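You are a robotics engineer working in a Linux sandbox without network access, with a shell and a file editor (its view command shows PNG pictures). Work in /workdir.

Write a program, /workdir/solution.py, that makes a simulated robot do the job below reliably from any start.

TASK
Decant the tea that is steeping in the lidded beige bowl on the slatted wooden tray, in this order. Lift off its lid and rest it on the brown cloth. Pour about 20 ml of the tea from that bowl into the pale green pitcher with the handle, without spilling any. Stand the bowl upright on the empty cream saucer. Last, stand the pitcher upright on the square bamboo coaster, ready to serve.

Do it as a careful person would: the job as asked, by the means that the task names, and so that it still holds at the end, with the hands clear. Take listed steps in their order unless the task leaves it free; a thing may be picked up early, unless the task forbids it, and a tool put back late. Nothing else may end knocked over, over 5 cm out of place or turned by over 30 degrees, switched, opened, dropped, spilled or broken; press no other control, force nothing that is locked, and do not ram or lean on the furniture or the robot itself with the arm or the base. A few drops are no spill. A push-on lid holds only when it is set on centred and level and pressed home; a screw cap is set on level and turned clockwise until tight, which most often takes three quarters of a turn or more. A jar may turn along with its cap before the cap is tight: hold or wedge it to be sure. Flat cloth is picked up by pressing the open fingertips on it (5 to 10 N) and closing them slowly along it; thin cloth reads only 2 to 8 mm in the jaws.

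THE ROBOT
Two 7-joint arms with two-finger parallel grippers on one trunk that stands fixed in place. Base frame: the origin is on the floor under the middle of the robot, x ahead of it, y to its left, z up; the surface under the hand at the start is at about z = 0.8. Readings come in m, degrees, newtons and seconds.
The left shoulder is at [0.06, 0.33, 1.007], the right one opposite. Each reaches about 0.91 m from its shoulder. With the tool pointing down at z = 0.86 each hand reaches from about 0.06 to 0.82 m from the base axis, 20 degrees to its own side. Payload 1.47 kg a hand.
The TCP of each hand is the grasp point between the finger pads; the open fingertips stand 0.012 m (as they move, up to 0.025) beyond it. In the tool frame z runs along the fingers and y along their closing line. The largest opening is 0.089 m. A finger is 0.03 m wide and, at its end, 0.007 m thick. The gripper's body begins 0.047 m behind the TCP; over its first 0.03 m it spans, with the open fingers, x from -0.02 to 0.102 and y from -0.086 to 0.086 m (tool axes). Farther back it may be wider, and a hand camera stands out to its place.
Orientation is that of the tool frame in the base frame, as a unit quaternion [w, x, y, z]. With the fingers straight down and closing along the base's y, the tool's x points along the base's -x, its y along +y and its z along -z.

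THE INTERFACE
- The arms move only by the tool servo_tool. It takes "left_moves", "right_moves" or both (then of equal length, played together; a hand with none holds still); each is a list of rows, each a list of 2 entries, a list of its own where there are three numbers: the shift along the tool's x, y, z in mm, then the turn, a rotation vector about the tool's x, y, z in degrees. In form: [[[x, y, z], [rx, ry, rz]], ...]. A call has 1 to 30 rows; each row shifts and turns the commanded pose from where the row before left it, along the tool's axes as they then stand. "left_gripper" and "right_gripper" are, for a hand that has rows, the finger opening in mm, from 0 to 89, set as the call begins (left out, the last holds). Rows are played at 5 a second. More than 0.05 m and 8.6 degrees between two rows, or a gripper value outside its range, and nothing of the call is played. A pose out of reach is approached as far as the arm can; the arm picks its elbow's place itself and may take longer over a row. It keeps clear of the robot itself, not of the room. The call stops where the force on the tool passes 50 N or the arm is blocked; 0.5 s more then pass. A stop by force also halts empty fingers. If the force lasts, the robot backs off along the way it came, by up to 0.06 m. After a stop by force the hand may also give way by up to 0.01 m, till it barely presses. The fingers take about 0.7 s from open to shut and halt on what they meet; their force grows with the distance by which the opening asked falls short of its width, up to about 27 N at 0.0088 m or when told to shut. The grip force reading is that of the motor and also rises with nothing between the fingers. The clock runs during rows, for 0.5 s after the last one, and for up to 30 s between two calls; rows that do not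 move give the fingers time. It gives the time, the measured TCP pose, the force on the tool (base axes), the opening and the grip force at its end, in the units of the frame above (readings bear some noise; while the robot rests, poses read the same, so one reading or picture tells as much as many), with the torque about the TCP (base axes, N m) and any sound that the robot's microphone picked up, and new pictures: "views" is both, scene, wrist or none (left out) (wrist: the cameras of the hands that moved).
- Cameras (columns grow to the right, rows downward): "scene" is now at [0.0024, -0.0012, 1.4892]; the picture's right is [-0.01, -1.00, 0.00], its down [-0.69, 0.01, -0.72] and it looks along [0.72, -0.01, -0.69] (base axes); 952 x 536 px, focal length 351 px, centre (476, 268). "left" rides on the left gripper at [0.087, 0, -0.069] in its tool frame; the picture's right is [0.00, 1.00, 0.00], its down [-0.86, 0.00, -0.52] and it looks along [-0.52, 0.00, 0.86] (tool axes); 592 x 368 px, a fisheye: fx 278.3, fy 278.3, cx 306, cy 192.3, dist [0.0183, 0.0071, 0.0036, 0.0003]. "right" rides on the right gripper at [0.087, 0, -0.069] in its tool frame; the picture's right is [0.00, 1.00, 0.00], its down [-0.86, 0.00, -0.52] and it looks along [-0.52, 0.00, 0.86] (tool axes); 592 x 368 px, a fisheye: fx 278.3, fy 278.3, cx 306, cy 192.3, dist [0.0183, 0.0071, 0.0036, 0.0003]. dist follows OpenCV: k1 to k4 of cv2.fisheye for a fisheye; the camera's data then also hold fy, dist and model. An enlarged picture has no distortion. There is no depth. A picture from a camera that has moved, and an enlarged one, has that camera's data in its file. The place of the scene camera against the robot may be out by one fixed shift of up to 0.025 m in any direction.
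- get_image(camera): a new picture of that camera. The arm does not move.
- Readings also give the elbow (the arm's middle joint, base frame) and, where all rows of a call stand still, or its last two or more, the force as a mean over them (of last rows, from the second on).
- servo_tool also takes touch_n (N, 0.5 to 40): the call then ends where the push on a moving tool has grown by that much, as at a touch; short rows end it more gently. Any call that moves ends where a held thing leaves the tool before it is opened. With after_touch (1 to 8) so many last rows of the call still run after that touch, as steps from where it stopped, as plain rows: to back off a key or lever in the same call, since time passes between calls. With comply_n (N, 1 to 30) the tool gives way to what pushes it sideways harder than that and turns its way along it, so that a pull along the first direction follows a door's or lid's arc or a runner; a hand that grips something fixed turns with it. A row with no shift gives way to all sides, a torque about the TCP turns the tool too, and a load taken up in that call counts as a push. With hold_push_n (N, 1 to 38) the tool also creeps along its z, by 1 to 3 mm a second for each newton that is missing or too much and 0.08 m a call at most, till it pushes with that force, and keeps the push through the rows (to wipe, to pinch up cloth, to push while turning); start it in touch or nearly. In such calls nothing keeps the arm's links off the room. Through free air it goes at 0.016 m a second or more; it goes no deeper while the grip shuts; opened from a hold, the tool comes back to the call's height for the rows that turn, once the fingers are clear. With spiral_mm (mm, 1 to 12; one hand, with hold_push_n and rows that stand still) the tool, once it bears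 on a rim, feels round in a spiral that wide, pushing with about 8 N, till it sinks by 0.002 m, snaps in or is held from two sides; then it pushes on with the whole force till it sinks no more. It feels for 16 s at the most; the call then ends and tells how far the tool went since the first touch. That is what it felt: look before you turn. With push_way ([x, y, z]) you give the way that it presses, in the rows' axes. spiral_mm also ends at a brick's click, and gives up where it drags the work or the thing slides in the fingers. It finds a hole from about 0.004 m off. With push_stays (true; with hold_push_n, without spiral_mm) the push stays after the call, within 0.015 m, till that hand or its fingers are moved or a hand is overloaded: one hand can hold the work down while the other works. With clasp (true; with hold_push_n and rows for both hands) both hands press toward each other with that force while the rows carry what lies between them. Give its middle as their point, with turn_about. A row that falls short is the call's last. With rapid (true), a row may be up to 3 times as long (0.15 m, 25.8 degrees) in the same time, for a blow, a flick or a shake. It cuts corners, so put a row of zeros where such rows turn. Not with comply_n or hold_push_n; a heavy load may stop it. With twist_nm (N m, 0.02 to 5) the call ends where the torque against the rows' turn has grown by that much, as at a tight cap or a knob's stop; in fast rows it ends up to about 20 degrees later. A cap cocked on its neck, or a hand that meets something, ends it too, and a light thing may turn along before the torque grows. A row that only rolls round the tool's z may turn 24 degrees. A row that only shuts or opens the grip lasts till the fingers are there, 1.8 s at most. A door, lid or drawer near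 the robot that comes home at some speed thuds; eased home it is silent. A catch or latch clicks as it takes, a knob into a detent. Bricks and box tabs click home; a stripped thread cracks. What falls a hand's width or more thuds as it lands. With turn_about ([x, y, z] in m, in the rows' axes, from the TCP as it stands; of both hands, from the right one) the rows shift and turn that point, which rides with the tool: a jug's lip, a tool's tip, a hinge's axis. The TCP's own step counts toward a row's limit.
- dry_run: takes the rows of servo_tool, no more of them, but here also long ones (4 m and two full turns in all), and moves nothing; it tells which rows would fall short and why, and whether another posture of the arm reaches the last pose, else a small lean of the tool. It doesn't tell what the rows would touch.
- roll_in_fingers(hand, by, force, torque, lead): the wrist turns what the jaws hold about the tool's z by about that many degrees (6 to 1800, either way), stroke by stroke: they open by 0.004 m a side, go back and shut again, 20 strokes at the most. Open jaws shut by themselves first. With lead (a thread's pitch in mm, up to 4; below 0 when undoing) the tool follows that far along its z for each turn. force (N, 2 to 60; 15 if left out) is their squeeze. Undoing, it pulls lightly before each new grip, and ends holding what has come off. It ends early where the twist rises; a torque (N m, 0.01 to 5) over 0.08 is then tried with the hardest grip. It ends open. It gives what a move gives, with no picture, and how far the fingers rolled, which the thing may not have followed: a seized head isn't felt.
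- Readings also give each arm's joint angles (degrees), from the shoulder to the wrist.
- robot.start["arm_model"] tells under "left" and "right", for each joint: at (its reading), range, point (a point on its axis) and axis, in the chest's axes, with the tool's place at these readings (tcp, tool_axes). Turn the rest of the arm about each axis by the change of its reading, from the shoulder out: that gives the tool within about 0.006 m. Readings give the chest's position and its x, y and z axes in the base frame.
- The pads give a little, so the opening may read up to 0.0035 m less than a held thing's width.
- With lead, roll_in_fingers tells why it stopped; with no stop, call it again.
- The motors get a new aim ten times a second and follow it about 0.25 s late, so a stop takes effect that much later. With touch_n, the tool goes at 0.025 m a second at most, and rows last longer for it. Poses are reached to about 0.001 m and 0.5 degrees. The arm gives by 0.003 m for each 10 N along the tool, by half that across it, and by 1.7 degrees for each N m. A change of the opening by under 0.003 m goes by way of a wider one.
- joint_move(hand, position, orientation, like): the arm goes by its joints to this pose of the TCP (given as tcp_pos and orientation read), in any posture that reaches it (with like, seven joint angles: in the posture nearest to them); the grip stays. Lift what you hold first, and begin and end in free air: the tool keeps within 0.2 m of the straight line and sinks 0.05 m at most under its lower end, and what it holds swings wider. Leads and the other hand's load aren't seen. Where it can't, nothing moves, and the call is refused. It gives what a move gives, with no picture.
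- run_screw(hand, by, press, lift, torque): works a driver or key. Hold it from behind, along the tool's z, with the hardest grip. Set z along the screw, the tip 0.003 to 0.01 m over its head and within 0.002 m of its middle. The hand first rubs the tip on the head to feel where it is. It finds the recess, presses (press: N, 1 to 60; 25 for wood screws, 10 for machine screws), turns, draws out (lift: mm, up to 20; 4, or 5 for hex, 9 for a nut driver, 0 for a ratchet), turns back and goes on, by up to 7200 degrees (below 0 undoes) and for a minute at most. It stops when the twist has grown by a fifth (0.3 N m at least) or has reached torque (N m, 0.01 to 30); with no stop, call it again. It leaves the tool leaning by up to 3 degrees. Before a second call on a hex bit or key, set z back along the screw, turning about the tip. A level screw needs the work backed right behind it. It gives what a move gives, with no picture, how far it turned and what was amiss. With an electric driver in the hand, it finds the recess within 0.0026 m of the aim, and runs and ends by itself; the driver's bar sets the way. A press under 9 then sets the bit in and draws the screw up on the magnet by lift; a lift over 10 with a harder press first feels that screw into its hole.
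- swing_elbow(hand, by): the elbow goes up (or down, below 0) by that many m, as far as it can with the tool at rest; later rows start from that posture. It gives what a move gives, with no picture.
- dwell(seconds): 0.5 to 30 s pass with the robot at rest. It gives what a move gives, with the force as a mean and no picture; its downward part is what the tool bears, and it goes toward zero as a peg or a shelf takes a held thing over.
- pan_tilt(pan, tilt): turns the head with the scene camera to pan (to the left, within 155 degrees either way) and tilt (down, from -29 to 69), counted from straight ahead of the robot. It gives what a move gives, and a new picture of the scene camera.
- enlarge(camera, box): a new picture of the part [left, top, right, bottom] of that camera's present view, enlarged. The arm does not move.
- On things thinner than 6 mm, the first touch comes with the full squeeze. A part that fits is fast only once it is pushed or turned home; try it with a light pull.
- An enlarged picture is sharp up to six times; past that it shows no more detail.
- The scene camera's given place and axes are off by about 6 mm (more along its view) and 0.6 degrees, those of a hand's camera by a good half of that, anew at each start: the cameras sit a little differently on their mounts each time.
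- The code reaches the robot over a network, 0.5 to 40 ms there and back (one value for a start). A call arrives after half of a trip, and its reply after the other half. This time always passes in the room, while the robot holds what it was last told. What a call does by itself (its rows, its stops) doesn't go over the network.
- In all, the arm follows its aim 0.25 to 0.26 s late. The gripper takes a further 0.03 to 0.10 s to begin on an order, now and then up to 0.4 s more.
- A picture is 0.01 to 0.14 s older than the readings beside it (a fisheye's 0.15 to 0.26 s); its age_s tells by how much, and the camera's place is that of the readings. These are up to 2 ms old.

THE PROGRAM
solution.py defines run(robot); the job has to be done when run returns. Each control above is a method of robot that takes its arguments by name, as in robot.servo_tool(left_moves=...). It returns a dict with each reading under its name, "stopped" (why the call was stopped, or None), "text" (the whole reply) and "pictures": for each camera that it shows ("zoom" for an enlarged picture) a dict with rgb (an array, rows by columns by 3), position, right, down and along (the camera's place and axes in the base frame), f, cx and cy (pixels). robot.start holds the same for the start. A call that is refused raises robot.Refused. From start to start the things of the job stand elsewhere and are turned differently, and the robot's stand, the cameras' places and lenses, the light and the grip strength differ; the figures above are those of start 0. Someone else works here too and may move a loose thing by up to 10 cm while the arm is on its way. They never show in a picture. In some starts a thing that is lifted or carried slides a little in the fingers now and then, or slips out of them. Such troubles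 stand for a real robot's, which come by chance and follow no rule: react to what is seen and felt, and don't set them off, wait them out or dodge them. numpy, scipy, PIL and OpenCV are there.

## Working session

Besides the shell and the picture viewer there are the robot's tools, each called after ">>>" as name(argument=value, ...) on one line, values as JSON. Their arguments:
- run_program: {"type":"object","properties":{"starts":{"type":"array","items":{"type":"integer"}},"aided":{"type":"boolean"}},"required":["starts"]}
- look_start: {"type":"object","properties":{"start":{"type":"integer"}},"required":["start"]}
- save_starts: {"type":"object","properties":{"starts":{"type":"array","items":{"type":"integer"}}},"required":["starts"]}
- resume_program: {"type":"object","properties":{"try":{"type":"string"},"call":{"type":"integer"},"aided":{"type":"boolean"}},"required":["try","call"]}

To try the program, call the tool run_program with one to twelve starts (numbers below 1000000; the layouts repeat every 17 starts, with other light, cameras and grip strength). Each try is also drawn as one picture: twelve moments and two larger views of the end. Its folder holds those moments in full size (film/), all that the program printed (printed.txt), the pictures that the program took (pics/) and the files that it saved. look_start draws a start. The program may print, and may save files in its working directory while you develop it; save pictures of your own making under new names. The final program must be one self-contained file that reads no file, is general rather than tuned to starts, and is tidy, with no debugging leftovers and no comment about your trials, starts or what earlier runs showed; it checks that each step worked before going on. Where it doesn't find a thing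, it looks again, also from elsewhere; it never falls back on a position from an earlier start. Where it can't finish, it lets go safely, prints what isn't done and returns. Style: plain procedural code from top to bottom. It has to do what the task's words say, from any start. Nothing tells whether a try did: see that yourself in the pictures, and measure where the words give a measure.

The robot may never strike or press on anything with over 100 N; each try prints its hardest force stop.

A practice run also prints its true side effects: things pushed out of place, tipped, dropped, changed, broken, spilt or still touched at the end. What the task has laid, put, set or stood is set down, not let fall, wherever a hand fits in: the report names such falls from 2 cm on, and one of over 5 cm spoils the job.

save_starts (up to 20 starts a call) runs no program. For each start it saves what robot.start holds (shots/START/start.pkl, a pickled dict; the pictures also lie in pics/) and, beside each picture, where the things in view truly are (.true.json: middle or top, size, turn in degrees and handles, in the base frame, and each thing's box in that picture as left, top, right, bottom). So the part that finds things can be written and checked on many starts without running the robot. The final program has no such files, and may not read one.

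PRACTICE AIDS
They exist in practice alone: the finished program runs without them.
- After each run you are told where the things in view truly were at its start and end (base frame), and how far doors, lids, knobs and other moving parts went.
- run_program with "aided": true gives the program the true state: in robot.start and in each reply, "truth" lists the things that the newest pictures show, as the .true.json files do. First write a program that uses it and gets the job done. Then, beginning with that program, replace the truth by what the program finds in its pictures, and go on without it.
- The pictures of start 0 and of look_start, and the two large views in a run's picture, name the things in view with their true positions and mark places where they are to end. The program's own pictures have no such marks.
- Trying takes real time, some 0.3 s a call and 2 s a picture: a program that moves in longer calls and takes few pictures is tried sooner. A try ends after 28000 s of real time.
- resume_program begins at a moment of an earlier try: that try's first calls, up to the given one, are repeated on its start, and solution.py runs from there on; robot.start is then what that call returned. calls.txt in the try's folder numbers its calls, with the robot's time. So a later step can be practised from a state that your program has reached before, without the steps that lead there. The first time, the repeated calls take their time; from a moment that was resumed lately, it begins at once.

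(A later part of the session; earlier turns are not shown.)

>>> run_program(starts=[330,331,332,333,334,335,336,337,338,339])

```text
start 330: the program ran to its end; ended at 194 s after 106 calls; force stops 0; side effects: none; picture: runs/079_start330/film.png
truly, at the start (base frame, m): gaiwan lid middle [0.674, -0.177, 0.909], turned -90.0 degrees; tea cloth middle [0.563, 0.282, 0.803]; gaiwan bowl middle [0.674, -0.177, 0.878], turned -90.0 degrees; tea pitcher middle [0.298, 0.06, 0.837], turned -86.0 degrees; gaiwan saucer middle [0.756, -0.153, 0.857], turned -90.0 degrees; bamboo coaster middle [0.341, -0.099, 0.804], turned -152.0 degrees; tea cup middle [0.61, -0.005, 0.866], turned -90.0 degrees
truly, at the end (base frame, m): gaiwan lid middle [0.564, 0.285, 0.816], turned -52.0 degrees; tea cloth middle [0.563, 0.282, 0.803]; gaiwan bowl middle [0.757, -0.154, 0.882], turned -97.0 degrees; tea pitcher middle [0.347, -0.11, 0.841], turned -48.0 degrees; gaiwan saucer middle [0.757, -0.154, 0.857], turned -90.0 degrees; bamboo coaster middle [0.341, -0.099, 0.804], turned -152.0 degrees; fifth tassel lock middle [0.568, -0.191, 0.857], turned to -0.5 degrees (shut -80.0, open 80.0); fourth tassel lock middle [0.568, -0.187, 0.858], turned to -0.5 degrees (shut -80.0, open 80.0); third tassel lock middle [0.568, -0.182, 0.858], turned to -0.5 degrees (shut -80.0, open 80.0); tea scale tare button middle [0.502, 0.515, 0.819], slid to -0.0 (shut 0.0, open 0.002); second tassel lock middle [0.569, -0.178, 0.858], turned to -0.5 degrees (shut -80.0, open 80.0); tassel middle [0.595, -0.189, 0.858], turned to 0.3 degrees (shut -70.0, open 70.0); first tassel lock middle [0.569, -0.173, 0.857], turned to -0.4 degrees (shut -80.0, open 80.0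); fifth tassel lock tip middle [0.538, -0.191, 0.841], turned to -0.0 degrees (shut -80.0, open 80.0); fourth tassel lock tip middle [0.538, -0.184, 0.842], turned to -0.0 degrees (shut -80.0, open 80.0); tea spoon middle [0.56, 0.43, 0.807], turned -4.0 degrees
truly, parts that move: tea scale tare button slides from 0 (shut) to 2 (open) mm: -0 at the start, -0 to -0 on the way, -0 at the end; fifth tassel lock turns from -80 (shut) to 80 (open) degrees: -0.1 at the start, -0.5 to -0.1 on the way, -0.5 at the end; fourth tassel lock turns from -80 (shut) to 80 (open) degrees: -0.1 at the start, -0.5 to -0.1 on the way, -0.5 at the end; third tassel lock turns from -80 (shut) to 80 (open) degrees: -0.1 at the start, -0.5 to -0.1 on the way, -0.5 at the end; second tassel lock turns from -80 (shut) to 80 (open) degrees: -0.1 at the start, -0.5 to -0.1 on the way, -0.5 at the end; tassel turns from -70 (shut) to 70 (open) degrees: 0 at the start, 0 to 0.3 on the way, 0.3 at the end; first tassel lock turns from -80 (shut) to 80 (open) degrees: -0.1 at the start, -0.4 to -0.1 on the way, -0.4 at the end; fifth tassel lock tip turns from -80 (shut) to 80 (open) degrees: 0 at the start, 0 to 0 on the way, -0 at the end
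Poured 20 ml.
The tea is decanted and ready to serve.

start 331: the program ran to its end; ended at 192 s after 106 calls; force stops 0; side effects: none; picture: runs/079_start331/film.png
truly, at the start (base frame, m): gaiwan lid middle [0.724, -0.227, 0.909], turned -90.0 degrees; tea cloth middle [0.613, 0.232, 0.803]; gaiwan bowl middle [0.724, -0.227, 0.878], turned -90.0 degrees; tea pitcher middle [0.34, -0.031, 0.837], turned 138.0 degrees; gaiwan saucer middle [0.806, -0.203, 0.857], turned -90.0 degrees; bamboo coaster middle [0.438, -0.292, 0.804], turned 92.0 degrees; tea cup middle [0.66, -0.055, 0.866], turned -90.0 degrees; third tassel lock tip middle [0.586, -0.226, 0.842], turned to 0.1 degrees (shut -80.0, open 80.0); second tassel lock tip middle [0.587, -0.219, 0.843], turned to 0.1 degrees (shut -80.0, open 80.0); first tassel lock tip middle [0.585, -0.211, 0.841], turned to 1.1 degrees (shut -80.0, open 80.0); fourth tassel lock tip middle [0.588, -0.234, 0.842], turned to 0.0 degrees (shut -80.0, open 80.0); fifth tassel lock tip middle [0.588, -0.241, 0.84], turned to 0.0 degrees (shut -80.0, open 80.0); third tassel lock middle [0.618, -0.232, 0.858], turned to -0.1 degrees (shut -80.0, open 80.0); second tassel lock middle [0.619, -0.228, 0.858], turned to -0.1 degrees (shut -80.0, open 80.0); fifth tassel lock middle [0.618, -0.241, 0.857], turned to -0.1 degrees (shut -80.0, open 80.0); first tassel lock middle [0.619, -0.223, 0.857], turned to -0.1 degrees (shut -80.0, open 80.0)
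truly, at the end (base frame, m): gaiwan lid middle [0.612, 0.234, 0.816], turned -53.0 degrees; tea cloth middle [0.613, 0.232, 0.803]; gaiwan bowl middle [0.806, -0.206, 0.882], turned -102.0 degrees; tea pitcher middle [0.441, -0.278, 0.841], turned 79.0 degrees; gaiwan saucer middle [0.807, -0.203, 0.857], turned -90.0 degrees; bamboo coaster middle [0.438, -0.292, 0.804], turned 92.0 degrees; fifth tassel lock middle [0.618, -0.241, 0.857], turned to -0.5 degrees (shut -80.0, open 80.0); fourth tassel lock middle [0.618, -0.237, 0.858], turned to -0.5 degrees (shut -80.0, open 80.0); third tassel lock middle [0.618, -0.232, 0.858], turned to -0.5 degrees (shut -80.0, open 80.0); tea scale tare button middle [0.552, 0.465, 0.819], slid to -0.0 (shut 0.0, open 0.002); second tassel lock middle [0.619, -0.228, 0.858], turned to -0.5 degrees (shut -80.0, open 80.0); fifth tassel lock tip middle [0.588, -0.241, 0.841], turned to -0.0 degrees (shut -80.0, open 80.0); fourth tassel lock tip middle [0.588, -0.234, 0.842], turned to -0.0 degrees (shut -80.0, open 80.0); first tassel lock middle [0.619, -0.223, 0.857], turned to -0.4 degrees (shut -80.0, open 80.0); third tassel lock tip middle [0.586, -0.226, 0.842], turned to 0.2 degrees (shut -80.0, open 80.0); tassel middle [0.645, -0.239, 0.858], turned to 0.3 degrees (shut -70.0, open 70.0)
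truly, parts that move: third tassel lock tip turns from -80 (shut) to 80 (open) degrees: 0.1 at the start, 0.1 to 0.2 on the way, 0.2 at the end; second tassel lock tip turns from -80 (shut) to 80 (open) degrees: 0.1 at the start, 0.1 to 0.2 on the way, 0.2 at the end; first tassel lock tip turns from -80 (shut) to 80 (open) degrees: 1.1 at the start, 1.1 to 1.3 on the way, 1.3 at the end; fourth tassel lock tip turns from -80 (shut) to 80 (open) degrees: 0 at the start, 0 to 0 on the way, -0 at the end; fifth tassel lock tip turns from -80 (shut) to 80 (open) degrees: 0 at the start, 0 to 0 on the way, -0 at the end; third tassel lock turns from -80 (shut) to 80 (open) degrees: -0.1 at the start, -0.5 to -0.1 on the way, -0.5 at the end; second tassel lock turns from -80 (shut) to 80 (open) degrees: -0.1 at the start, -0.5 to -0.1 on the way, -0.5 at the end; fifth tassel lock turns from -80 (shut) to 80 (open) degrees: -0.1 at the start, -0.5 to -0.1 on the way, -0.5 at the end
Poured 19 ml.
The tea is decanted and ready to serve.

start 332: the program ran to its end; ended at 231 s after 124 calls; force stops 0; side effects: none; picture: runs/079_start332/film.png
truly, at the start (base frame, m): gaiwan lid middle [0.724, -0.227, 0.909], turned -90.0 degrees; tea cloth middle [0.613, 0.232, 0.803]; gaiwan bowl middle [0.724, -0.227, 0.878], turned -90.0 degrees; tea pitcher middle [0.423, -0.274, 0.837], turned 88.0 degrees; gaiwan saucer middle [0.806, -0.203, 0.857], turned -90.0 degrees; bamboo coaster middle [0.421, -0.574, 0.804], turned -131.0 degrees; fifth tassel lock tip middle [0.588, -0.241, 0.84], turned to 0.0 degrees (shut -80.0, open 80.0); third tassel lock tip middle [0.586, -0.226, 0.842], turned to 0.1 degrees (shut -80.0, open 80.0); fourth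 tassel lock tip middle [0.588, -0.234, 0.842], turned to 0.0 degrees (shut -80.0, open 80.0); second tassel lock tip middle [0.587, -0.219, 0.843], turned to 0.1 degrees (shut -80.0, open 80.0); first tassel lock tip middle [0.585, -0.211, 0.841], turned to 1.1 degrees (shut -80.0, open 80.0); fifth tassel lock middle [0.618, -0.241, 0.857], turned to -0.1 degrees (shut -80.0, open 80.0); fourth tassel lock middle [0.618, -0.237, 0.858], turned to -0.1 degrees (shut -80.0, open 80.0); third tassel lock middle [0.618, -0.232, 0.858], turned to -0.1 degrees (shut -80.0, open 80.0); first tassel lock middle [0.619, -0.223, 0.857], turned to -0.1 degrees (shut -80.0, open 80.0); first charm coin middle [0.663, -0.245, 0.852], turned to -0.0 degrees (shut -25.0, open 25.0)
truly, at the end (base frame, m): gaiwan lid middle [0.614, 0.235, 0.816], turned -54.0 degrees; tea cloth middle [0.613, 0.232, 0.803]; gaiwan bowl middle [0.806, -0.204, 0.882], turned -101.0 degrees; tea pitcher middle [0.429, -0.56, 0.841], turned 66.0 degrees; gaiwan saucer middle [0.806, -0.203, 0.857], turned -90.0 degrees; bamboo coaster middle [0.421, -0.574, 0.804], turned -131.0 degrees; fifth tassel lock middle [0.618, -0.241, 0.857], turned to -0.5 degrees (shut -80.0, open 80.0); fourth tassel lock middle [0.618, -0.237, 0.858], turned to -0.6 degrees (shut -80.0, open 80.0); third tassel lock middle [0.618, -0.232, 0.858], turned to -0.6 degrees (shut -80.0, open 80.0); tea scale tare button middle [0.552, 0.465, 0.819], slid to -0.0 (shut 0.0, open 0.002); second tassel lock middle [0.619, -0.228, 0.858], turned to -0.6 degrees (shut -80.0, open 80.0); fifth tassel lock tip middle [0.588, -0.241, 0.841], turned to -0.0 degrees (shut -80.0, open 80.0); fourth tassel lock tip middle [0.589,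 -0.234, 0.842], turned to -0.0 degrees (shut -80.0, open 80.0); first tassel lock middle [0.619, -0.223, 0.857], turned to -0.5 degrees (shut -80.0, open 80.0); third tassel lock tip middle [0.586, -0.226, 0.842], turned to 0.3 degrees (shut -80.0, open 80.0); tassel middle [0.645, -0.239, 0.858], turned to 0.3 degrees (shut -70.0, open 70.0)
truly, parts that move: fifth tassel lock tip turns from -80 (shut) to 80 (open) degrees: 0 at the start, 0 to 0 on the way, -0 at the end; third tassel lock tip turns from -80 (shut) to 80 (open) degrees: 0.1 at the start, 0.1 to 0.3 on the way, 0.3 at the end; fourth tassel lock tip turns from -80 (shut) to 80 (open) degrees: 0 at the start, 0 to 0 on the way, -0 at the end; second tassel lock tip turns from -80 (shut) to 80 (open) degrees: 0.1 at the start, 0.1 to 0.2 on the way, 0.2 at the end; first tassel lock tip turns from -80 (shut) to 80 (open) degrees: 1.1 at the start, 1.1 to 1.4 on the way, 1.4 at the end; fifth tassel lock turns from -80 (shut) to 80 (open) degrees: -0.1 at the start, -0.5 to -0.1 on the way, -0.5 at the end; fourth tassel lock turns from -80 (shut) to 80 (open) degrees: -0.1 at the start, -0.6 to -0.1 on the way, -0.6 at the end; third tassel lock turns from -80 (shut) to 80 (open) degrees: -0.1 at the start, -0.6 to -0.1 on the way, -0.6 at the end
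Poured 19 ml.
stand_pitcher: the pitcher has slid down or met something
The tea is decanted and ready to serve.

start 333: the program ran to its end; ended at 200 s after 107 calls; force stops 0; side effects: none; picture: runs/079_start333/film.png
truly, at the start (base frame, m): gaiwan lid middle [0.674, -0.227, 0.909], turned -90.0 degrees; tea cloth middle [0.563, 0.232, 0.803]; gaiwan bowl middle [0.674, -0.227, 0.878], turned -90.0 degrees; tea pitcher middle [0.392, 0.028, 0.837], turned -98.0 degrees; gaiwan saucer middle [0.756, -0.203, 0.857], turned -90.0 degrees; bamboo coaster middle [0.472, -0.278, 0.804], turned 43.0 degrees; third tassel lock tip middle [0.536, -0.226, 0.842], turned to 0.1 degrees (shut -80.0, open 80.0); second tassel lock tip middle [0.537, -0.219, 0.843], turned to 0.1 degrees (shut -80.0, open 80.0); first tassel lock tip middle [0.535, -0.211, 0.841], turned to 1.1 degrees (shut -80.0, open 80.0); fourth tassel lock tip middle [0.538, -0.234, 0.842], turned to 0.0 degrees (shut -80.0, open 80.0); fifth tassel lock tip middle [0.538, -0.241, 0.84], turned to 0.0 degrees (shut -80.0, open 80.0); third tassel lock middle [0.568, -0.232, 0.858], turned to -0.1 degrees (shut -80.0, open 80.0); second tassel lock middle [0.569, -0.228, 0.858], turned to -0.1 degrees (shut -80.0, open 80.0); fifth tassel lock middle [0.568, -0.241, 0.857], turned to -0.1 degrees (shut -80.0, open 80.0); first tassel lock middle [0.569, -0.223, 0.857], turned to -0.1 degrees (shut -80.0, open 80.0); tea cup middle [0.61, -0.055, 0.866], turned -90.0 degrees
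truly, at the end (base frame, m): gaiwan lid middle [0.562, 0.234, 0.816], turned -52.0 degrees; tea cloth middle [0.563, 0.232, 0.803]; gaiwan bowl middle [0.758, -0.204, 0.882], turned -101.0 degrees; tea pitcher middle [0.471, -0.291, 0.841], turned -85.0 degrees; gaiwan saucer middle [0.757, -0.203, 0.857], turned -91.0 degrees; bamboo coaster middle [0.472, -0.278, 0.804], turned 43.0 degrees; fifth tassel lock middle [0.568, -0.241, 0.857], turned to -0.6 degrees (shut -80.0, open 80.0); fourth tassel lock middle [0.568, -0.237, 0.858], turned to -0.7 degrees (shut -80.0, open 80.0); third tassel lock middle [0.568, -0.232, 0.858], turned to -0.7 degrees (shut -80.0, open 80.0); second tassel lock middle [0.569, -0.228, 0.858], turned to -0.6 degrees (shut -80.0, open 80.0); tassel middle [0.595, -0.239, 0.858], turned to 0.4 degrees (shut -70.0, open 70.0); first tassel lock middle [0.569, -0.223, 0.857], turned to -0.6 degrees (shut -80.0, open 80.0); fifth tassel lock tip middle [0.538, -0.241, 0.841], turned to -0.0 degrees (shut -80.0, open 80.0); fourth tassel lock tip middle [0.538, -0.234, 0.842], turned to -0.0 degrees (shut -80.0, open 80.0); tea scale tare button middle [0.502, 0.465, 0.819], slid to -0.0 (shut 0.0, open 0.002); third tassel lock tip middle [0.536, -0.226, 0.842], turned to 0.3 degrees (shut -80.0, open 80.0)
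truly, parts that move: third tassel lock tip turns from -80 (shut) to 80 (open) degrees: 0.1 at the start, 0.1 to 0.3 on the way, 0.3 at the end; second tassel lock tip turns from -80 (shut) to 80 (open) degrees: 0.1 at the start, 0.1 to 0.2 on the way, 0.2 at the end; first tassel lock tip turns from -80 (shut) to 80 (open) degrees: 1.1 at the start, 1.1 to 1.4 on the way, 1.4 at the end; fourth tassel lock tip turns from -80 (shut) to 80 (open) degrees: 0 at the start, 0 to 0 on the way, -0 at the end; fifth tassel lock tip turns from -80 (shut) to 80 (open) degrees: 0 at the start, 0 to 0 on the way, -0 at the end; third tassel lock turns from -80 (shut) to 80 (open) degrees: -0.1 at the start, -0.7 to -0.1 on the way, -0.7 at the end; second tassel lock turns from -80 (shut) to 80 (open) degrees: -0.1 at the start, -0.6 to -0.1 on the way, -0.6 at the end; fifth tassel lock turns from -80 (shut) to 80 (open) degrees: -0.1 at the start, -0.6 to -0.1 on the way, -0.6 at the end
Poured 20 ml.
The tea is decanted and ready to serve.

start 334: the program ran to its end; ended at 189 s after 105 calls; force stops 0; side effects: none; picture: runs/079_start334/film.png
truly, at the start (base frame, m): gaiwan lid middle [0.674, -0.176, 0.909], turned -90.0 degrees; tea cloth middle [0.563, 0.282, 0.803]; gaiwan bowl middle [0.674, -0.176, 0.878], turned -90.0 degrees; tea pitcher middle [0.444, -0.098, 0.837], turned 175.0 degrees; gaiwan saucer middle [0.756, -0.152, 0.857], turned -90.0 degrees; bamboo coaster middle [0.326, -0.238, 0.804], turned 73.0 degrees; tea cup middle [0.61, -0.005, 0.866], turned -90.0 degrees; first tassel lock tip middle [0.535, -0.161, 0.841], turned to 1.1 degrees (shut -80.0, open 80.0); second tassel lock tip middle [0.537, -0.169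, 0.843], turned to 0.1 degrees (shut -80.0, open 80.0); green leaf middle [0.681, 0.027, 0.851], turned -90.0 degrees; tea cup middle [0.635, -0.111, 0.866], turned -90.0 degrees; third tassel lock tip middle [0.536, -0.176, 0.842], turned to 0.1 degrees (shut -80.0, open 80.0); first tassel lock middle [0.569, -0.173, 0.857], turned to -0.1 degrees (shut -80.0, open 80.0); second tassel lock middle [0.569, -0.177, 0.858], turned to -0.1 degrees (shut -80.0, open 80.0); fourth tassel lock tip middle [0.539, -0.183, 0.842], turned to 0.0 degrees (shut -80.0, open 80.0); third tassel lock middle [0.568, -0.182, 0.858], turned to -0.1 degrees (shut -80.0, open 80.0)
truly, at the end (base frame, m): gaiwan lid middle [0.564, 0.284, 0.816], turned -54.0 degrees; tea cloth middle [0.563, 0.282, 0.803]; gaiwan bowl middle [0.757, -0.15, 0.882], turned -97.0 degrees; tea pitcher middle [0.318, -0.223, 0.841], turned 115.0 degrees; gaiwan saucer middle [0.756, -0.152, 0.857], turned -90.0 degrees; bamboo coaster middle [0.326, -0.238, 0.804], turned 73.0 degrees; fifth tassel lock middle [0.568, -0.191, 0.857], turned to -0.3 degrees (shut -80.0, open 80.0); fourth tassel lock middle [0.568, -0.187, 0.858], turned to -0.4 degrees (shut -80.0, open 80.0); third tassel lock middle [0.568, -0.182, 0.858], turned to -0.4 degrees (shut -80.0, open 80.0); tea scale tare button middle [0.502, 0.515, 0.819], slid to -0.0 (shut 0.0, open 0.002); second tassel lock middle [0.569, -0.177, 0.858], turned to -0.3 degrees (shut -80.0, open 80.0); tassel middle [0.595, -0.189, 0.858], turned to 0.2 degrees (shut -70.0, open 70.0); first tassel lock middle [0.569, -0.173, 0.857], turned to -0.3 degrees (shut -80.0, open 80.0); fifth tassel lock tip middle [0.538, -0.191, 0.841], turned to -0.0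 degrees (shut -80.0, open 80.0); fourth tassel lock tip middle [0.538, -0.183, 0.842], turned to -0.0 degrees (shut -80.0, open 80.0); tea spoon middle [0.56, 0.43, 0.807], turned -4.0 degrees
truly, parts that move: first tassel lock tip turns from -80 (shut) to 80 (open) degrees: 1.1 at the start, 1.1 to 1.3 on the way, 1.3 at the end; second tassel lock tip turns from -80 (shut) to 80 (open) degrees: 0.1 at the start, 0.1 to 0.2 on the way, 0.2 at the end; third tassel lock tip turns from -80 (shut) to 80 (open) degrees: 0.1 at the start, 0.1 to 0.2 on the way, 0.2 at the end; first tassel lock turns from -80 (shut) to 80 (open) degrees: -0.1 at the start, -0.3 to -0.1 on the way, -0.3 at the end; second tassel lock turns from -80 (shut) to 80 (open) degrees: -0.1 at the start, -0.3 to -0.1 on the way, -0.3 at the end; fourth tassel lock tip turns from -80 (shut) to 80 (open) degrees: 0 at the start, 0 to 0 on the way, -0 at the end; third tassel lock turns from -80 (shut) to 80 (open) degrees: -0.1 at the start, -0.4 to -0.1 on the way, -0.4 at the end; fifth tassel lock tip turns from -80 (shut) to 80 (open) degrees: 0 at the start, 0 to 0 on the way, -0 at the end
Poured 21 ml.
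The tea is decanted and ready to serve.

start 335: the program ran to its end; ended at 209 s after 110 calls; force stops 0; side effects: none; picture: runs/079_start335/film.png
truly, at the start (base frame, m): gaiwan lid middle [0.674, -0.227, 0.909], turned -90.0 degrees; tea cloth middle [0.563, 0.232, 0.803]; gaiwan bowl middle [0.674, -0.227, 0.878], turned -90.0 degrees; tea pitcher middle [0.315, 0.162, 0.837], turned -42.0 degrees; gaiwan saucer middle [0.756, -0.203, 0.857], turned -90.0 degrees; bamboo coaster middle [0.441, -0.324, 0.804], turned 161.0 degrees; tea cup middle [0.61, -0.055, 0.866], turned -90.0 degrees; green leaf middle [0.681, -0.023, 0.851], turned -90.0 degrees
truly, at the end (base frame, m): gaiwan lid middle [0.562, 0.233, 0.816], turned -54.0 degrees; tea cloth middle [0.563, 0.232, 0.803]; gaiwan bowl middle [0.758, -0.203, 0.882], turned -103.0 degrees; tea pitcher middle [0.443, -0.337, 0.841], turned -85.0 degrees; gaiwan saucer middle [0.756, -0.203, 0.857], turned -90.0 degrees; bamboo coaster middle [0.441, -0.324, 0.804], turned 161.0 degrees; fifth tassel lock middle [0.568, -0.241, 0.857], turned to -0.3 degrees (shut -80.0, open 80.0); fourth tassel lock middle [0.568, -0.237, 0.858], turned to -0.4 degrees (shut -80.0, open 80.0); third tassel lock middle [0.568, -0.232, 0.858], turned to -0.4 degrees (shut -80.0, open 80.0); second tassel lock middle [0.569, -0.228, 0.858], turned to -0.4 degrees (shut -80.0, open 80.0); tassel middle [0.595, -0.239, 0.858], turned to 0.2 degrees (shut -70.0, open 70.0); first tassel lock middle [0.569, -0.223, 0.857], turned to -0.3 degrees (shut -80.0, open 80.0); fifth tassel lock tip middle [0.538, -0.241, 0.841], turned to -0.0 degrees (shut -80.0, open 80.0); fourth tassel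 lock tip middle [0.538, -0.234, 0.842], turned to -0.0 degrees (shut -80.0, open 80.0); tea scale tare button middle [0.502, 0.465, 0.819], slid to -0.0 (shut 0.0, open 0.002); third tassel lock tip middle [0.536, -0.226, 0.842], turned to 0.2 degrees (shut -80.0, open 80.0)
truly, parts that move: tea scale tare button slides from 0 (shut) to 2 (open) mm: -0 at the start, -0 to -0 on the way, -0 at the end; fifth tassel lock turns from -80 (shut) to 80 (open) degrees: -0.1 at the start, -0.3 to -0.1 on the way, -0.3 at the end; fourth tassel lock turns from -80 (shut) to 80 (open) degrees: -0.1 at the start, -0.4 to -0.1 on the way, -0.4 at the end; third tassel lock turns from -80 (shut) to 80 (open) degrees: -0.1 at the start, -0.4 to -0.1 on the way, -0.4 at the end; second tassel lock turns from -80 (shut) to 80 (open) degrees: -0.1 at the start, -0.4 to -0.1 on the way, -0.4 at the end; tassel turns from -70 (shut) to 70 (open) degrees: 0 at the start, 0 to 0.2 on the way, 0.2 at the end; first tassel lock turns from -80 (shut) to 80 (open) degrees: -0.1 at the start, -0.3 to -0.1 on the way, -0.3 at the end; fifth tassel lock tip turns from -80 (shut) to 80 (open) degrees: 0 at the start, 0 to 0 on the way, -0 at the end
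Poured 20 ml.
The tea is decanted and ready to serve.

start 336: the program ran to its end; ended at 218 s after 118 calls; force stops 0; side effects: none; picture: runs/079_start336/film.png
truly, at the start (base frame, m): gaiwan lid middle [0.674, -0.126, 0.909], turned -90.0 degrees; tea cloth middle [0.563, 0.332, 0.803]; gaiwan bowl middle [0.674, -0.126, 0.878], turned -90.0 degrees; tea pitcher middle [0.332, -0.075, 0.837], turned 67.0 degrees; gaiwan saucer middle [0.756, -0.102, 0.857], turned -90.0 degrees; bamboo coaster middle [0.295, -0.279, 0.804], turned 92.0 degrees; tea cup middle [0.61, 0.045, 0.866], turned -90.0 degrees; first tassel lock tip middle [0.535, -0.111, 0.841], turned to 1.1 degrees (shut -80.0, open 80.0); second tassel lock tip middle [0.537, -0.119, 0.843], turned to 0.1 degrees (shut -80.0, open 80.0); third tassel lock tip middle [0.536, -0.126, 0.842], turned to 0.1 degrees (shut -80.0, open 80.0); first tassel lock middle [0.569, -0.123, 0.857], turned to -0.1 degrees (shut -80.0, open 80.0); second tassel lock middle [0.569, -0.127, 0.858], turned to -0.1 degrees (shut -80.0, open 80.0); fourth tassel lock tip middle [0.539, -0.133, 0.842], turned to 0.0 degrees (shut -80.0, open 80.0); third tassel lock middle [0.568, -0.132, 0.858], turned to -0.1 degrees (shut -80.0, open 80.0); tea cup middle [0.635, -0.061, 0.866], turned -90.0 degrees; fourth tassel lock middle [0.568, -0.137, 0.858], turned to -0.1 degrees (shut -80.0, open 80.0)
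truly, at the end (base frame, m): gaiwan lid middle [0.565, 0.33, 0.816], turned -88.0 degrees; tea cloth middle [0.563, 0.332, 0.803]; gaiwan bowl middle [0.758, -0.103, 0.882], turned -93.0 degrees; tea pitcher middle [0.292, -0.265, 0.841], turned 98.0 degrees; gaiwan saucer middle [0.757, -0.103, 0.857], turned -91.0 degrees; bamboo coaster middle [0.295, -0.279, 0.804], turned 92.0 degrees; pendant bead middle [0.533, -0.464, 0.805], turned to -0.6 degrees (shut -80.0, open 80.0); filigree pendant middle [0.543, -0.476, 0.801], turned -52.0 degrees; tea spoon middle [0.56, 0.48, 0.807], turned -4.0 degrees; tea scale tare button middle [0.502, 0.565, 0.819], slid to -0.0 (shut 0.0, open 0.002); yellow paper sheet middle [0.585, -0.47, 0.8]; fifth tassel lock middle [0.568, -0.141, 0.857], turned to -0.4 degrees (shut -80.0, open 80.0); fourth tassel lock middle [0.568, -0.137, 0.858], turned to -0.4 degrees (shut -80.0, open 80.0); burgundy satin cord middle [0.592, -0.478, 0.802]; third tassel lock middle [0.568, -0.132, 0.858], turned to -0.4 degrees (shut -80.0, open 80.0)
truly, parts that move: first tassel lock tip turns from -80 (shut) to 80 (open) degrees: 1.1 at the start, 1.1 to 1.3 on the way, 1.3 at the end; second tassel lock tip turns from -80 (shut) to 80 (open) degrees: 0.1 at the start, 0.1 to 0.2 on the way, 0.2 at the end; third tassel lock tip turns from -80 (shut) to 80 (open) degrees: 0.1 at the start, 0.1 to 0.2 on the way, 0.2 at the end; first tassel lock turns from -80 (shut) to 80 (open) degrees: -0.1 at the start, -0.4 to -0.1 on the way, -0.4 at the end; second tassel lock turns from -80 (shut) to 80 (open) degrees: -0.1 at the start, -0.4 to -0.1 on the way, -0.4 at the end; fourth tassel lock tip turns from -80 (shut) to 80 (open) degrees: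 0 at the start, 0 to 0 on the way, -0 at the end; third tassel lock turns from -80 (shut) to 80 (open) degrees: -0.1 at the start, -0.4 to -0.1 on the way, -0.4 at the end; fourth tassel lock turns from -80 (shut) to 80 (open) degrees: -0.1 at the start, -0.4 to -0.1 on the way, -0.4 at the end
Poured 20 ml.
The tea is decanted and ready to serve.

start 337: the program ran to its end; ended at 222 s after 122 calls; force stops 0; side effects: none; picture: runs/079_start337/film.png
truly, at the start (base frame, m): gaiwan lid middle [0.674, -0.227, 0.909], turned -90.0 degrees; tea cloth middle [0.563, 0.232, 0.803]; gaiwan bowl middle [0.674, -0.227, 0.878], turned -90.0 degrees; tea pitcher middle [0.379, -0.041, 0.837], turned -88.0 degrees; gaiwan saucer middle [0.756, -0.203, 0.857], turned -90.0 degrees; bamboo coaster middle [0.337, -0.251, 0.804], turned -55.0 degrees; tea cup middle [0.61, -0.055, 0.866], turned -90.0 degrees; third tassel lock tip middle [0.536, -0.226, 0.842], turned to 0.1 degrees (shut -80.0, open 80.0); second tassel lock tip middle [0.537, -0.219, 0.843], turned to 0.1 degrees (shut -80.0, open 80.0); first tassel lock tip middle [0.535, -0.211, 0.841], turned to 1.1 degrees (shut -80.0, open 80.0); fourth tassel lock tip middle [0.538, -0.234, 0.842], turned to 0.0 degrees (shut -80.0, open 80.0); fifth tassel lock tip middle [0.538, -0.241, 0.84], turned to 0.0 degrees (shut -80.0, open 80.0); third tassel lock middle [0.568, -0.232, 0.858], turned to -0.1 degrees (shut -80.0, open 80.0); second tassel lock middle [0.569, -0.228, 0.858], turned to -0.1 degrees (shut -80.0, open 80.0); first tassel lock middle [0.569, -0.223, 0.857], turned to -0.1 degrees (shut -80.0, open 80.0); fifth tassel lock middle [0.568, -0.241, 0.857],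 turned to -0.1 degrees (shut -80.0, open 80.0)
truly, at the end (base frame, m): gaiwan lid middle [0.563, 0.233, 0.816], turned -51.0 degrees; tea cloth middle [0.563, 0.232, 0.803]; gaiwan bowl middle [0.756, -0.202, 0.882], turned -99.0 degrees; tea pitcher middle [0.341, -0.263, 0.841], turned -72.0 degrees; gaiwan saucer middle [0.756, -0.203, 0.857], turned -90.0 degrees; bamboo coaster middle [0.337, -0.251, 0.804], turned -55.0 degrees; fifth tassel lock middle [0.568, -0.241, 0.857], turned to -0.2 degrees (shut -80.0, open 80.0); fourth tassel lock middle [0.568, -0.237, 0.858], turned to -0.3 degrees (shut -80.0, open 80.0); third tassel lock middle [0.568, -0.232, 0.858], turned to -0.3 degrees (shut -80.0, open 80.0); second tassel lock middle [0.569, -0.228, 0.858], turned to -0.2 degrees (shut -80.0, open 80.0); tassel middle [0.595, -0.239, 0.858], turned to 0.1 degrees (shut -70.0, open 70.0); first tassel lock middle [0.569, -0.223, 0.857], turned to -0.2 degrees (shut -80.0, open 80.0); fifth tassel lock tip middle [0.538, -0.241, 0.84], turned to -0.0 degrees (shut -80.0, open 80.0); fourth tassel lock tip middle [0.538, -0.234, 0.842], turned to -0.0 degrees (shut -80.0, open 80.0); tea scale tare button middle [0.502, 0.465, 0.819], slid to -0.0 (shut 0.0, open 0.002); third tassel lock tip middle [0.536, -0.226, 0.842], turned to 0.2 degrees (shut -80.0, open 80.0)
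truly, parts that move: third tassel lock tip turns from -80 (shut) to 80 (open) degrees: 0.1 at the start, 0.1 to 0.2 on the way, 0.2 at the end; second tassel lock tip turns from -80 (shut) to 80 (open) degrees: 0.1 at the start, 0.1 to 0.2 on the way, 0.2 at the end; first tassel lock tip turns from -80 (shut) to 80 (open) degrees: 1.1 at the start, 1.1 to 1.2 on the way, 1.2 at the end; fourth tassel lock tip turns from -80 (shut) to 80 (open) degrees: 0 at the start, 0 to 0 on the way, -0 at the end; fifth tassel lock tip turns from -80 (shut) to 80 (open) degrees: 0 at the start, 0 to 0 on the way, -0 at the end; third tassel lock turns from -80 (shut) to 80 (open) degrees: -0.1 at the start, -0.3 to -0.1 on the way, -0.3 at the end; second tassel lock turns from -80 (shut) to 80 (open) degrees: -0.1 at the start, -0.2 to -0.1 on the way, -0.2 at the end; first tassel lock turns from -80 (shut) to 80 (open) degrees: -0.1 at the start, -0.2 to -0.1 on the way, -0.2 at the end
Poured 20 ml.
stand_pitcher: the pitcher has slid down or met something
The tea is decanted and ready to serve.

start 338: the program ran to its end; ended at 191 s after 105 calls; force stops 0; side effects: none; picture: runs/079_start338/film.png
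truly, at the start (base frame, m): gaiwan lid middle [0.674, -0.177, 0.909], turned -90.0 degrees; tea cloth middle [0.563, 0.282, 0.803]; gaiwan bowl middle [0.674, -0.177, 0.878], turned -90.0 degrees; tea pitcher middle [0.375, 0.056, 0.837], turned 8.0 degrees; gaiwan saucer middle [0.756, -0.153, 0.857], turned -90.0 degrees; bamboo coaster middle [0.272, -0.112, 0.804], turned -155.0 degrees; tea cup middle [0.61, -0.005, 0.866], turned -90.0 degrees; filigree pendant middle [0.542, -0.526, 0.801], turned -52.0 degrees
truly, at the end (base frame, m): gaiwan lid middle [0.562, 0.284, 0.816], turned -52.0 degrees; tea cloth middle [0.563, 0.282, 0.803]; gaiwan bowl middle [0.757, -0.152, 0.882], turned -97.0 degrees; tea pitcher middle [0.285, -0.12, 0.841], turned -38.0 degrees; gaiwan saucer middle [0.757, -0.153, 0.857], turned -90.0 degrees; bamboo coaster middle [0.272, -0.112, 0.804], turned -155.0 degrees; fifth tassel lock middle [0.568, -0.191, 0.857], turned to -0.6 degrees (shut -80.0, open 80.0); fourth tassel lock middle [0.568, -0.187, 0.858], turned to -0.7 degrees (shut -80.0, open 80.0); third tassel lock middle [0.568, -0.182, 0.858], turned to -0.6 degrees (shut -80.0, open 80.0); tea scale tare button middle [0.502, 0.515, 0.819], slid to -0.0 (shut 0.0, open 0.002); second tassel lock middle [0.569, -0.178, 0.858], turned to -0.6 degrees (shut -80.0, open 80.0); tassel middle [0.595, -0.189, 0.858], turned to 0.4 degrees (shut -70.0, open 70.0); first tassel lock middle [0.569, -0.173, 0.857], turned to -0.6 degrees (shut -80.0, open 80.0); fifth tassel lock tip middle [0.538, -0.191, 0.841], turned to -0.0 degrees (shut -80.0, open 80.0); fourth tassel lock tip middle [0.538, -0.184, 0.842], turned to -0.0 degrees (shut -80.0, open 80.0); tea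 spoon middle [0.56, 0.43, 0.807], turned -4.0 degrees
truly, parts that move: tea scale tare button slides from 0 (shut) to 2 (open) mm: -0 at the start, -0 to -0 on the way, -0 at the end; fifth tassel lock turns from -80 (shut) to 80 (open) degrees: -0.1 at the start, -0.6 to -0.1 on the way, -0.6 at the end; fourth tassel lock turns from -80 (shut) to 80 (open) degrees: -0.1 at the start, -0.7 to -0.1 on the way, -0.7 at the end; third tassel lock turns from -80 (shut) to 80 (open) degrees: -0.1 at the start, -0.6 to -0.1 on the way, -0.6 at the end; second tassel lock turns from -80 (shut) to 80 (open) degrees: -0.1 at the start, -0.6 to -0.1 on the way, -0.6 at the end; tassel turns from -70 (shut) to 70 (open) degrees: 0 at the start, 0 to 0.4 on the way, 0.4 at the end; first tassel lock turns from -80 (shut) to 80 (open) degrees: -0.1 at the start, -0.6 to -0.1 on the way, -0.6 at the end; fifth tassel lock tip turns from -80 (shut) to 80 (open) degrees: 0 at the start, 0 to 0 on the way, -0 at the end
Poured 19 ml.
The tea is decanted and ready to serve.

start 339: the program ran to its end; ended at 198 s after 105 calls; force stops 0; side effects: none; picture: runs/079_start339/film.png
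truly, at the start (base frame, m): gaiwan lid middle [0.674, -0.177, 0.909], turned -90.0 degrees; tea cloth middle [0.563, 0.282, 0.803]; gaiwan bowl middle [0.674, -0.177, 0.878], turned -90.0 degrees; tea pitcher middle [0.356, 0.202, 0.837], turned -109.0 degrees; gaiwan saucer middle [0.756, -0.153, 0.857], turned -90.0 degrees; bamboo coaster middle [0.298, -0.08, 0.804], turned 23.0 degrees; filigree pendant middle [0.542, -0.526, 0.801], turned -52.0 degrees; tea cup middle [0.61, -0.005, 0.866], turned -90.0 degrees; yellow paper sheet middle [0.585, -0.52, 0.8]; burgundy satin cord middle [0.592, -0.528, 0.802]
truly, at the end (base frame, m): gaiwan lid middle [0.564, 0.283, 0.816], turned -52.0 degrees; tea cloth middle [0.563, 0.282, 0.803]; gaiwan bowl middle [0.755, -0.153, 0.882], turned -97.0 degrees; tea pitcher middle [0.308, -0.089, 0.841], turned -47.0 degrees; gaiwan saucer middle [0.756, -0.153, 0.857], turned -90.0 degrees; bamboo coaster middle [0.298, -0.08, 0.804], turned 23.0 degrees; fifth tassel lock middle [0.568, -0.191, 0.857], turned to -0.4 degrees (shut -80.0, open 80.0); fourth tassel lock middle [0.568, -0.187, 0.858], turned to -0.4 degrees (shut -80.0, open 80.0); third tassel lock middle [0.568, -0.182, 0.858], turned to -0.4 degrees (shut -80.0, open 80.0); tea scale tare button middle [0.502, 0.515, 0.819], slid to -0.0 (shut 0.0, open 0.002); second tassel lock middle [0.569, -0.178, 0.858], turned to -0.4 degrees (shut -80.0, open 80.0); tassel middle [0.595, -0.189, 0.858], turned to 0.2 degrees (shut -70.0, open 70.0); first tassel lock middle [0.569, -0.173, 0.857], turned to -0.4 degrees (shut -80.0, open 80.0); fifth tassel lock tip middle [0.538, -0.191, 0.841], turned to -0.0 degrees (shut -80.0, open 80.0); fourth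 tassel lock tip middle [0.538, -0.184, 0.842], turned to -0.0 degrees (shut -80.0, open 80.0); tea spoon middle [0.56, 0.43, 0.807], turned -4.0 degrees
truly, parts that move: tea scale tare button slides from 0 (shut) to 2 (open) mm: -0 at the start, -0 to -0 on the way, -0 at the end; fifth tassel lock turns from -80 (shut) to 80 (open) degrees: -0.1 at the start, -0.4 to -0.1 on the way, -0.4 at the end; fourth tassel lock turns from -80 (shut) to 80 (open) degrees: -0.1 at the start, -0.4 to -0.1 on the way, -0.4 at the end; third tassel lock turns from -80 (shut) to 80 (open) degrees: -0.1 at the start, -0.4 to -0.1 on the way, -0.4 at the end; second tassel lock turns from -80 (shut) to 80 (open) degrees: -0.1 at the start, -0.4 to -0.1 on the way, -0.4 at the end; tassel turns from -70 (shut) to 70 (open) degrees: 0 at the start, 0 to 0.2 on the way, 0.2 at the end; first tassel lock turns from -80 (shut) to 80 (open) degrees: -0.1 at the start, -0.4 to -0.1 on the way, -0.4 at the end; fifth tassel lock tip turns from -80 (shut) to 80 (open) degrees: 0 at the start, 0 to 0 on the way, -0 at the end
Poured 18 ml.
The tea is decanted and ready to serve.
```

View /workdir/runs/079_start332/film.png

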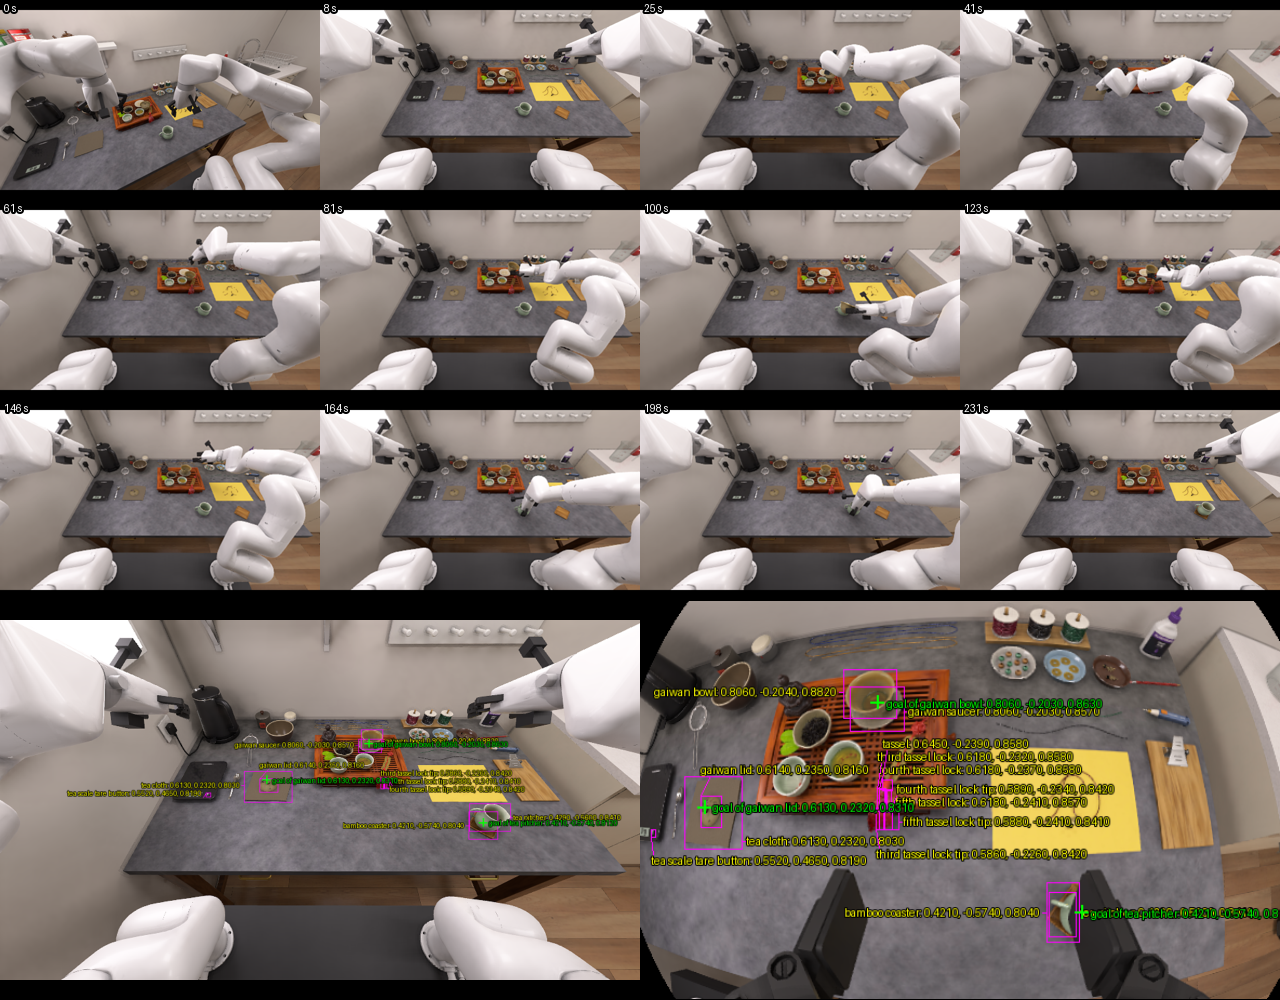

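View /workdir/runs/079_start337/film.png

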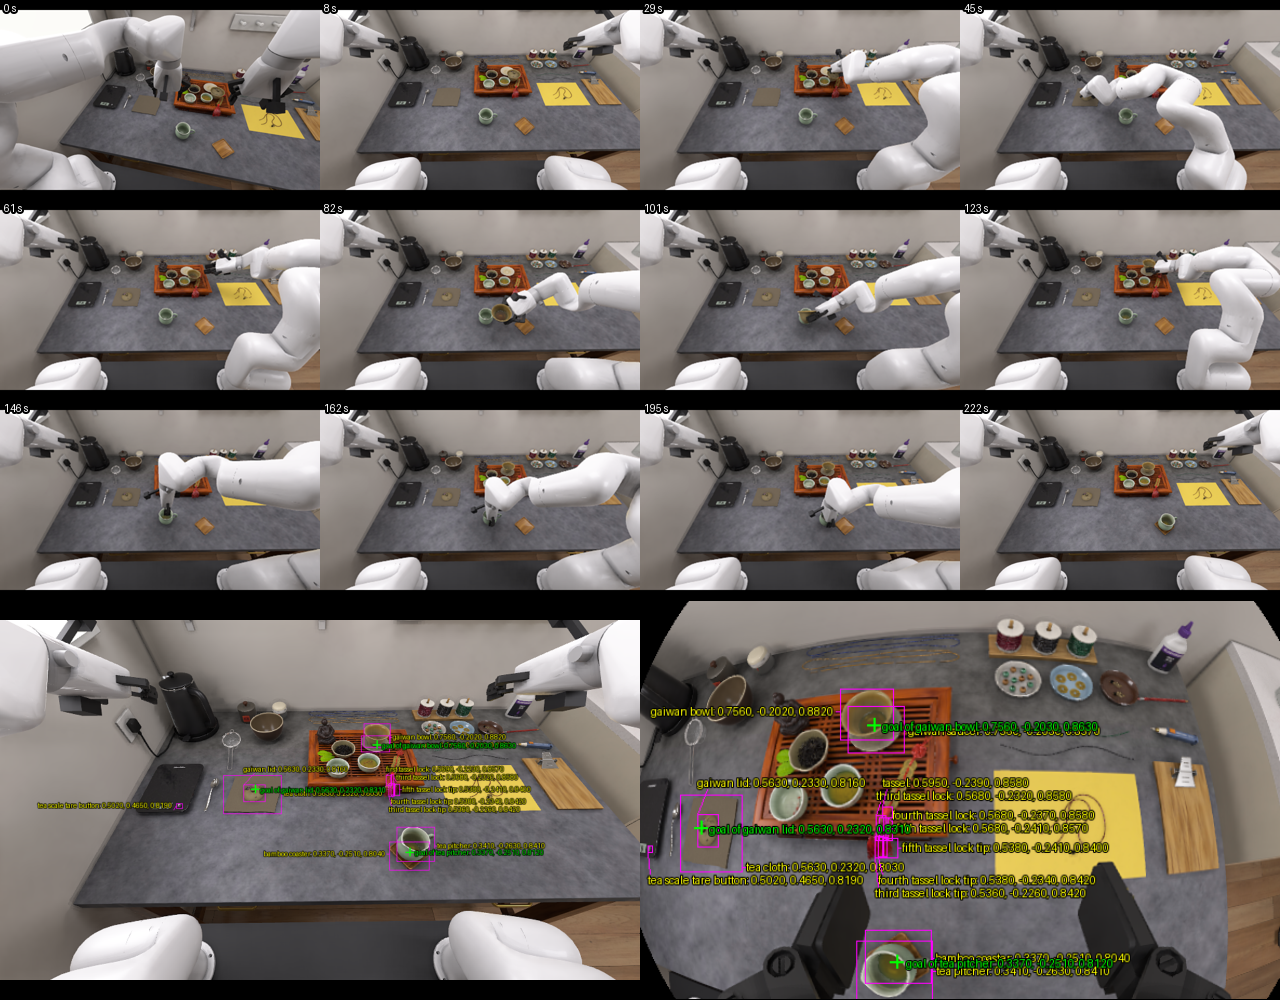

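```bash
cd /workdir && ls runs/079_start332 runs/079_start332/film; ls runs/079_start332/pics | tail -12; tail -42 runs/079_start332/calls.txt | cut -c1-220; echo; grep -n "slid down or met" -B45 -A40 solution.py | sed -n 1,140p
```

```text
runs/079_start332:
calls.txt
film
film.png
pics
printed.txt
solution.py

runs/079_start332/film:
00_0s.png
01_8s.png
02_25s.png
03_41s.png
04_61s.png
05_81s.png
06_100s.png
07_123s.png
08_146s.png
09_164s.png
10_198s.png
11_231s.png
106_right.json
106_right.png
110_right.json
110_right.png
127_right.json
127_right.png
131_right.json
131_right.png
142_right.json
142_right.png
150_right.json
150_right.png
83 149.3 s joint_move
84 150.9 s servo_tool
85 150.9 s get_image
86 154.7 s servo_tool
87 156.4 s servo_tool
88 156.4 s get_image
89 158.2 s servo_tool
90 162.8 s servo_tool
91 164.1 s servo_tool
92 165.8 s servo_tool
93 169.5 s servo_tool
94 170.4 s servo_tool
95 171.6 s servo_tool
96 172.7 s servo_tool
97 175.7 s servo_tool
98 178.0 s servo_tool
99 179.6 s joint_move
100 180.4 s joint_move
101 181.9 s joint_move
102 183.4 s servo_tool
103 183.5 s get_image
104 187.3 s servo_tool
105 189.0 s servo_tool
106 189.0 s get_image
107 190.8 s servo_tool
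108 195.3 s servo_tool
109 196.7 s servo_tool
110 198.4 s servo_tool
111 203.7 s servo_tool
112 205.5 s servo_tool
113 212.0 s servo_tool
114 213.8 s servo_tool
115 213.8 s get_image
116 217.0 s servo_tool
117 219.9 s servo_tool
118 221.1 s servo_tool
119 222.2 s servo_tool
120 225.2 s servo_tool
121 227.1 s servo_tool
122 227.1 s get_image
123 229.2 s servo_tool
124 231.3 s joint_move

524-def check_load(job, hand):
525-    """Tell from the opening of the fingers whether their load has slid or is gone, and keep up the squeeze."""
526-    load = job["load"][hand]
527-    name, width = load["name"], opening(job, hand)
528-    if width < GRIPS[name].least:
529-        lose_load(job, hand)
530-    if name == "pitcher" and width < PITCHER_NECK_MM:
531-        load["foot"][2] = PITCHER_NECK_HOLD
532-    if name != "bowl" and width < load["asked"] + SQUEEZE_MM - 1.5:
533-        load["asked"] = width - SQUEEZE_MM
534-        servo(job, hand, [[[0, 0, 0], [0, 0, 0]]] * 2, **{hand + "_gripper": load["asked"]})
535-
536-
537-def take(job, hand, name, foot, place, heading, pitch, up=UP):
538-    """Feel the way in to the given tool pose and shut the fingers on the thing at foot, whose axis is up."""
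539-    grip, axes = GRIPS[name], tipping(up) @ tool_axes(heading, pitch)
540-    if move(job, hand, place, axes, speed=0.02, touch_n=3, **{hand + "_gripper": grip.before}):
541-        if np.linalg.norm(pose(job, hand)[0] - place) > 0.005:
542-            raise RuntimeError(f"the fingers met something on their way to the {name}")
543-        set_fingers(job, hand, grip.before, 0.003)
544-    set_fingers(job, hand, grip.shutting)
545-    if abs(opening(job, hand) - grip.holding) > 5:
546-        raise RuntimeError(f"the fingers have no good hold of the {name}")
547-    place, axes = pose(job, hand)
548-    job["load"][hand] = {"name": name, "foot": axes.T @ (foot - place), "up": axes.T @ up, "pitch": pitch,
549-                         "home": (foot, heading), "asked": grip.shutting}
550-    check_load(job, hand)
551-
552-
553-def glide(job, hand, foot, heading):
554-    """Lift the pitcher to the height of foot, carry it there slowly, and halt as soon as it bears on anything.
555-
556-    Over the coaster's edge, where it can't be stood for a new hold, it is lifted free and carried on.
557-    """
558-    load = job["load"][hand]
559-    for _ in range(3):
560-        short = carrying(load, foot, heading)[0][2] - pose(job, hand)[0][2]
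561-        if short > 0.004:
562-            shift(job, hand, short * UP, speed=0.04)
563-        if not move(job, hand, *carrying(load, foot, heading), speed=0.025, touch_n=1):
564-            return
565-        place = pose(job, hand)[0]
566-        if apart(place, job["place"]["coaster"]) > 0.1:
567-            break
568-        load["foot"][2] = min(place[2] - COUNTER - WELL, PITCHER_NECK_HOLD)
569:    raise RuntimeError("the pitcher has slid down or met something")
570-
571-
572-def cradle(foot, heading):
573-    """Place and pitch of the hand with the standing bowl low between its fingers, just clear of tray or saucer."""
574-    height, pitch = (0.028, 24) if foot[2] > TRAY + WELL / 2 else (0.0228, 27)
575-    return foot + height * UP - 0.013 * way(heading), pitch
576-
577-
578-def lower_bowl(job, foot, heading):
579-    """Bring the bowl down at foot, then ease the fingers and sink them further till it stands free."""
580-    load, axes = job["load"]["right"], tool_axes(heading, 24)
581-    move(job, "right", *carrying(load, at_height(foot, CARRY), heading))
582-    move(job, "right", foot + 0.025 * UP - axes @ load["foot"], axes, speed=0.05, spin=20)
583-    watch_bowl(job)
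584-    place = at_height(foot - axes @ load["foot"], foot[2] + 0.027)
585-    move(job, "right", at_height(place, pose(job, "right")[0][2] - 0.008), axes, speed=0.02)
586-    for _ in range(3):
587-        touched = move(job, "right", place, axes, speed=0.007, touch_n=2)
588-        job["load"]["right"] = None
589-        set_fingers(job, "right", min(opening(job, "right") + 3.5, 85))
590-        if not touched or pose(job, "right")[0][2] < place[2] + 0.002:
591-            return
592-        place = at_height(cradle(foot, heading)[0], place[2])  # room for a leaning bowl to right itself
593-
594-
595-def set_down(job, hand, foot, heading):
596-    """Lower the load till it stands at foot, let go and draw the fingers back."""
597-    load = job["load"][hand]
598-    if load["name"] == "lid":
599-        move(job, hand, *carrying(load, foot + 0.025 * UP, heading), speed=0.06)
600-    if load["name"] == "bowl":
601-        lower_bowl(job, foot, heading)
602-    elif not move(job, hand, *carrying(load, foot - 0.03 * UP, heading), speed=0.007, touch_n=1.5):
603-        raise RuntimeError(f"the {load['name']} found nothing to stand on")
604-    job["load"][hand] = None
605-    job["place"][load["name"]] = foot + THINGS[load["name"]].height * UP
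606-    set_fingers(job, hand, min(opening(job, hand) + 3.5, 89), 0.001)
607-    draw_back(job, hand, GRIPS[load["name"]].after)
608-
609-
```

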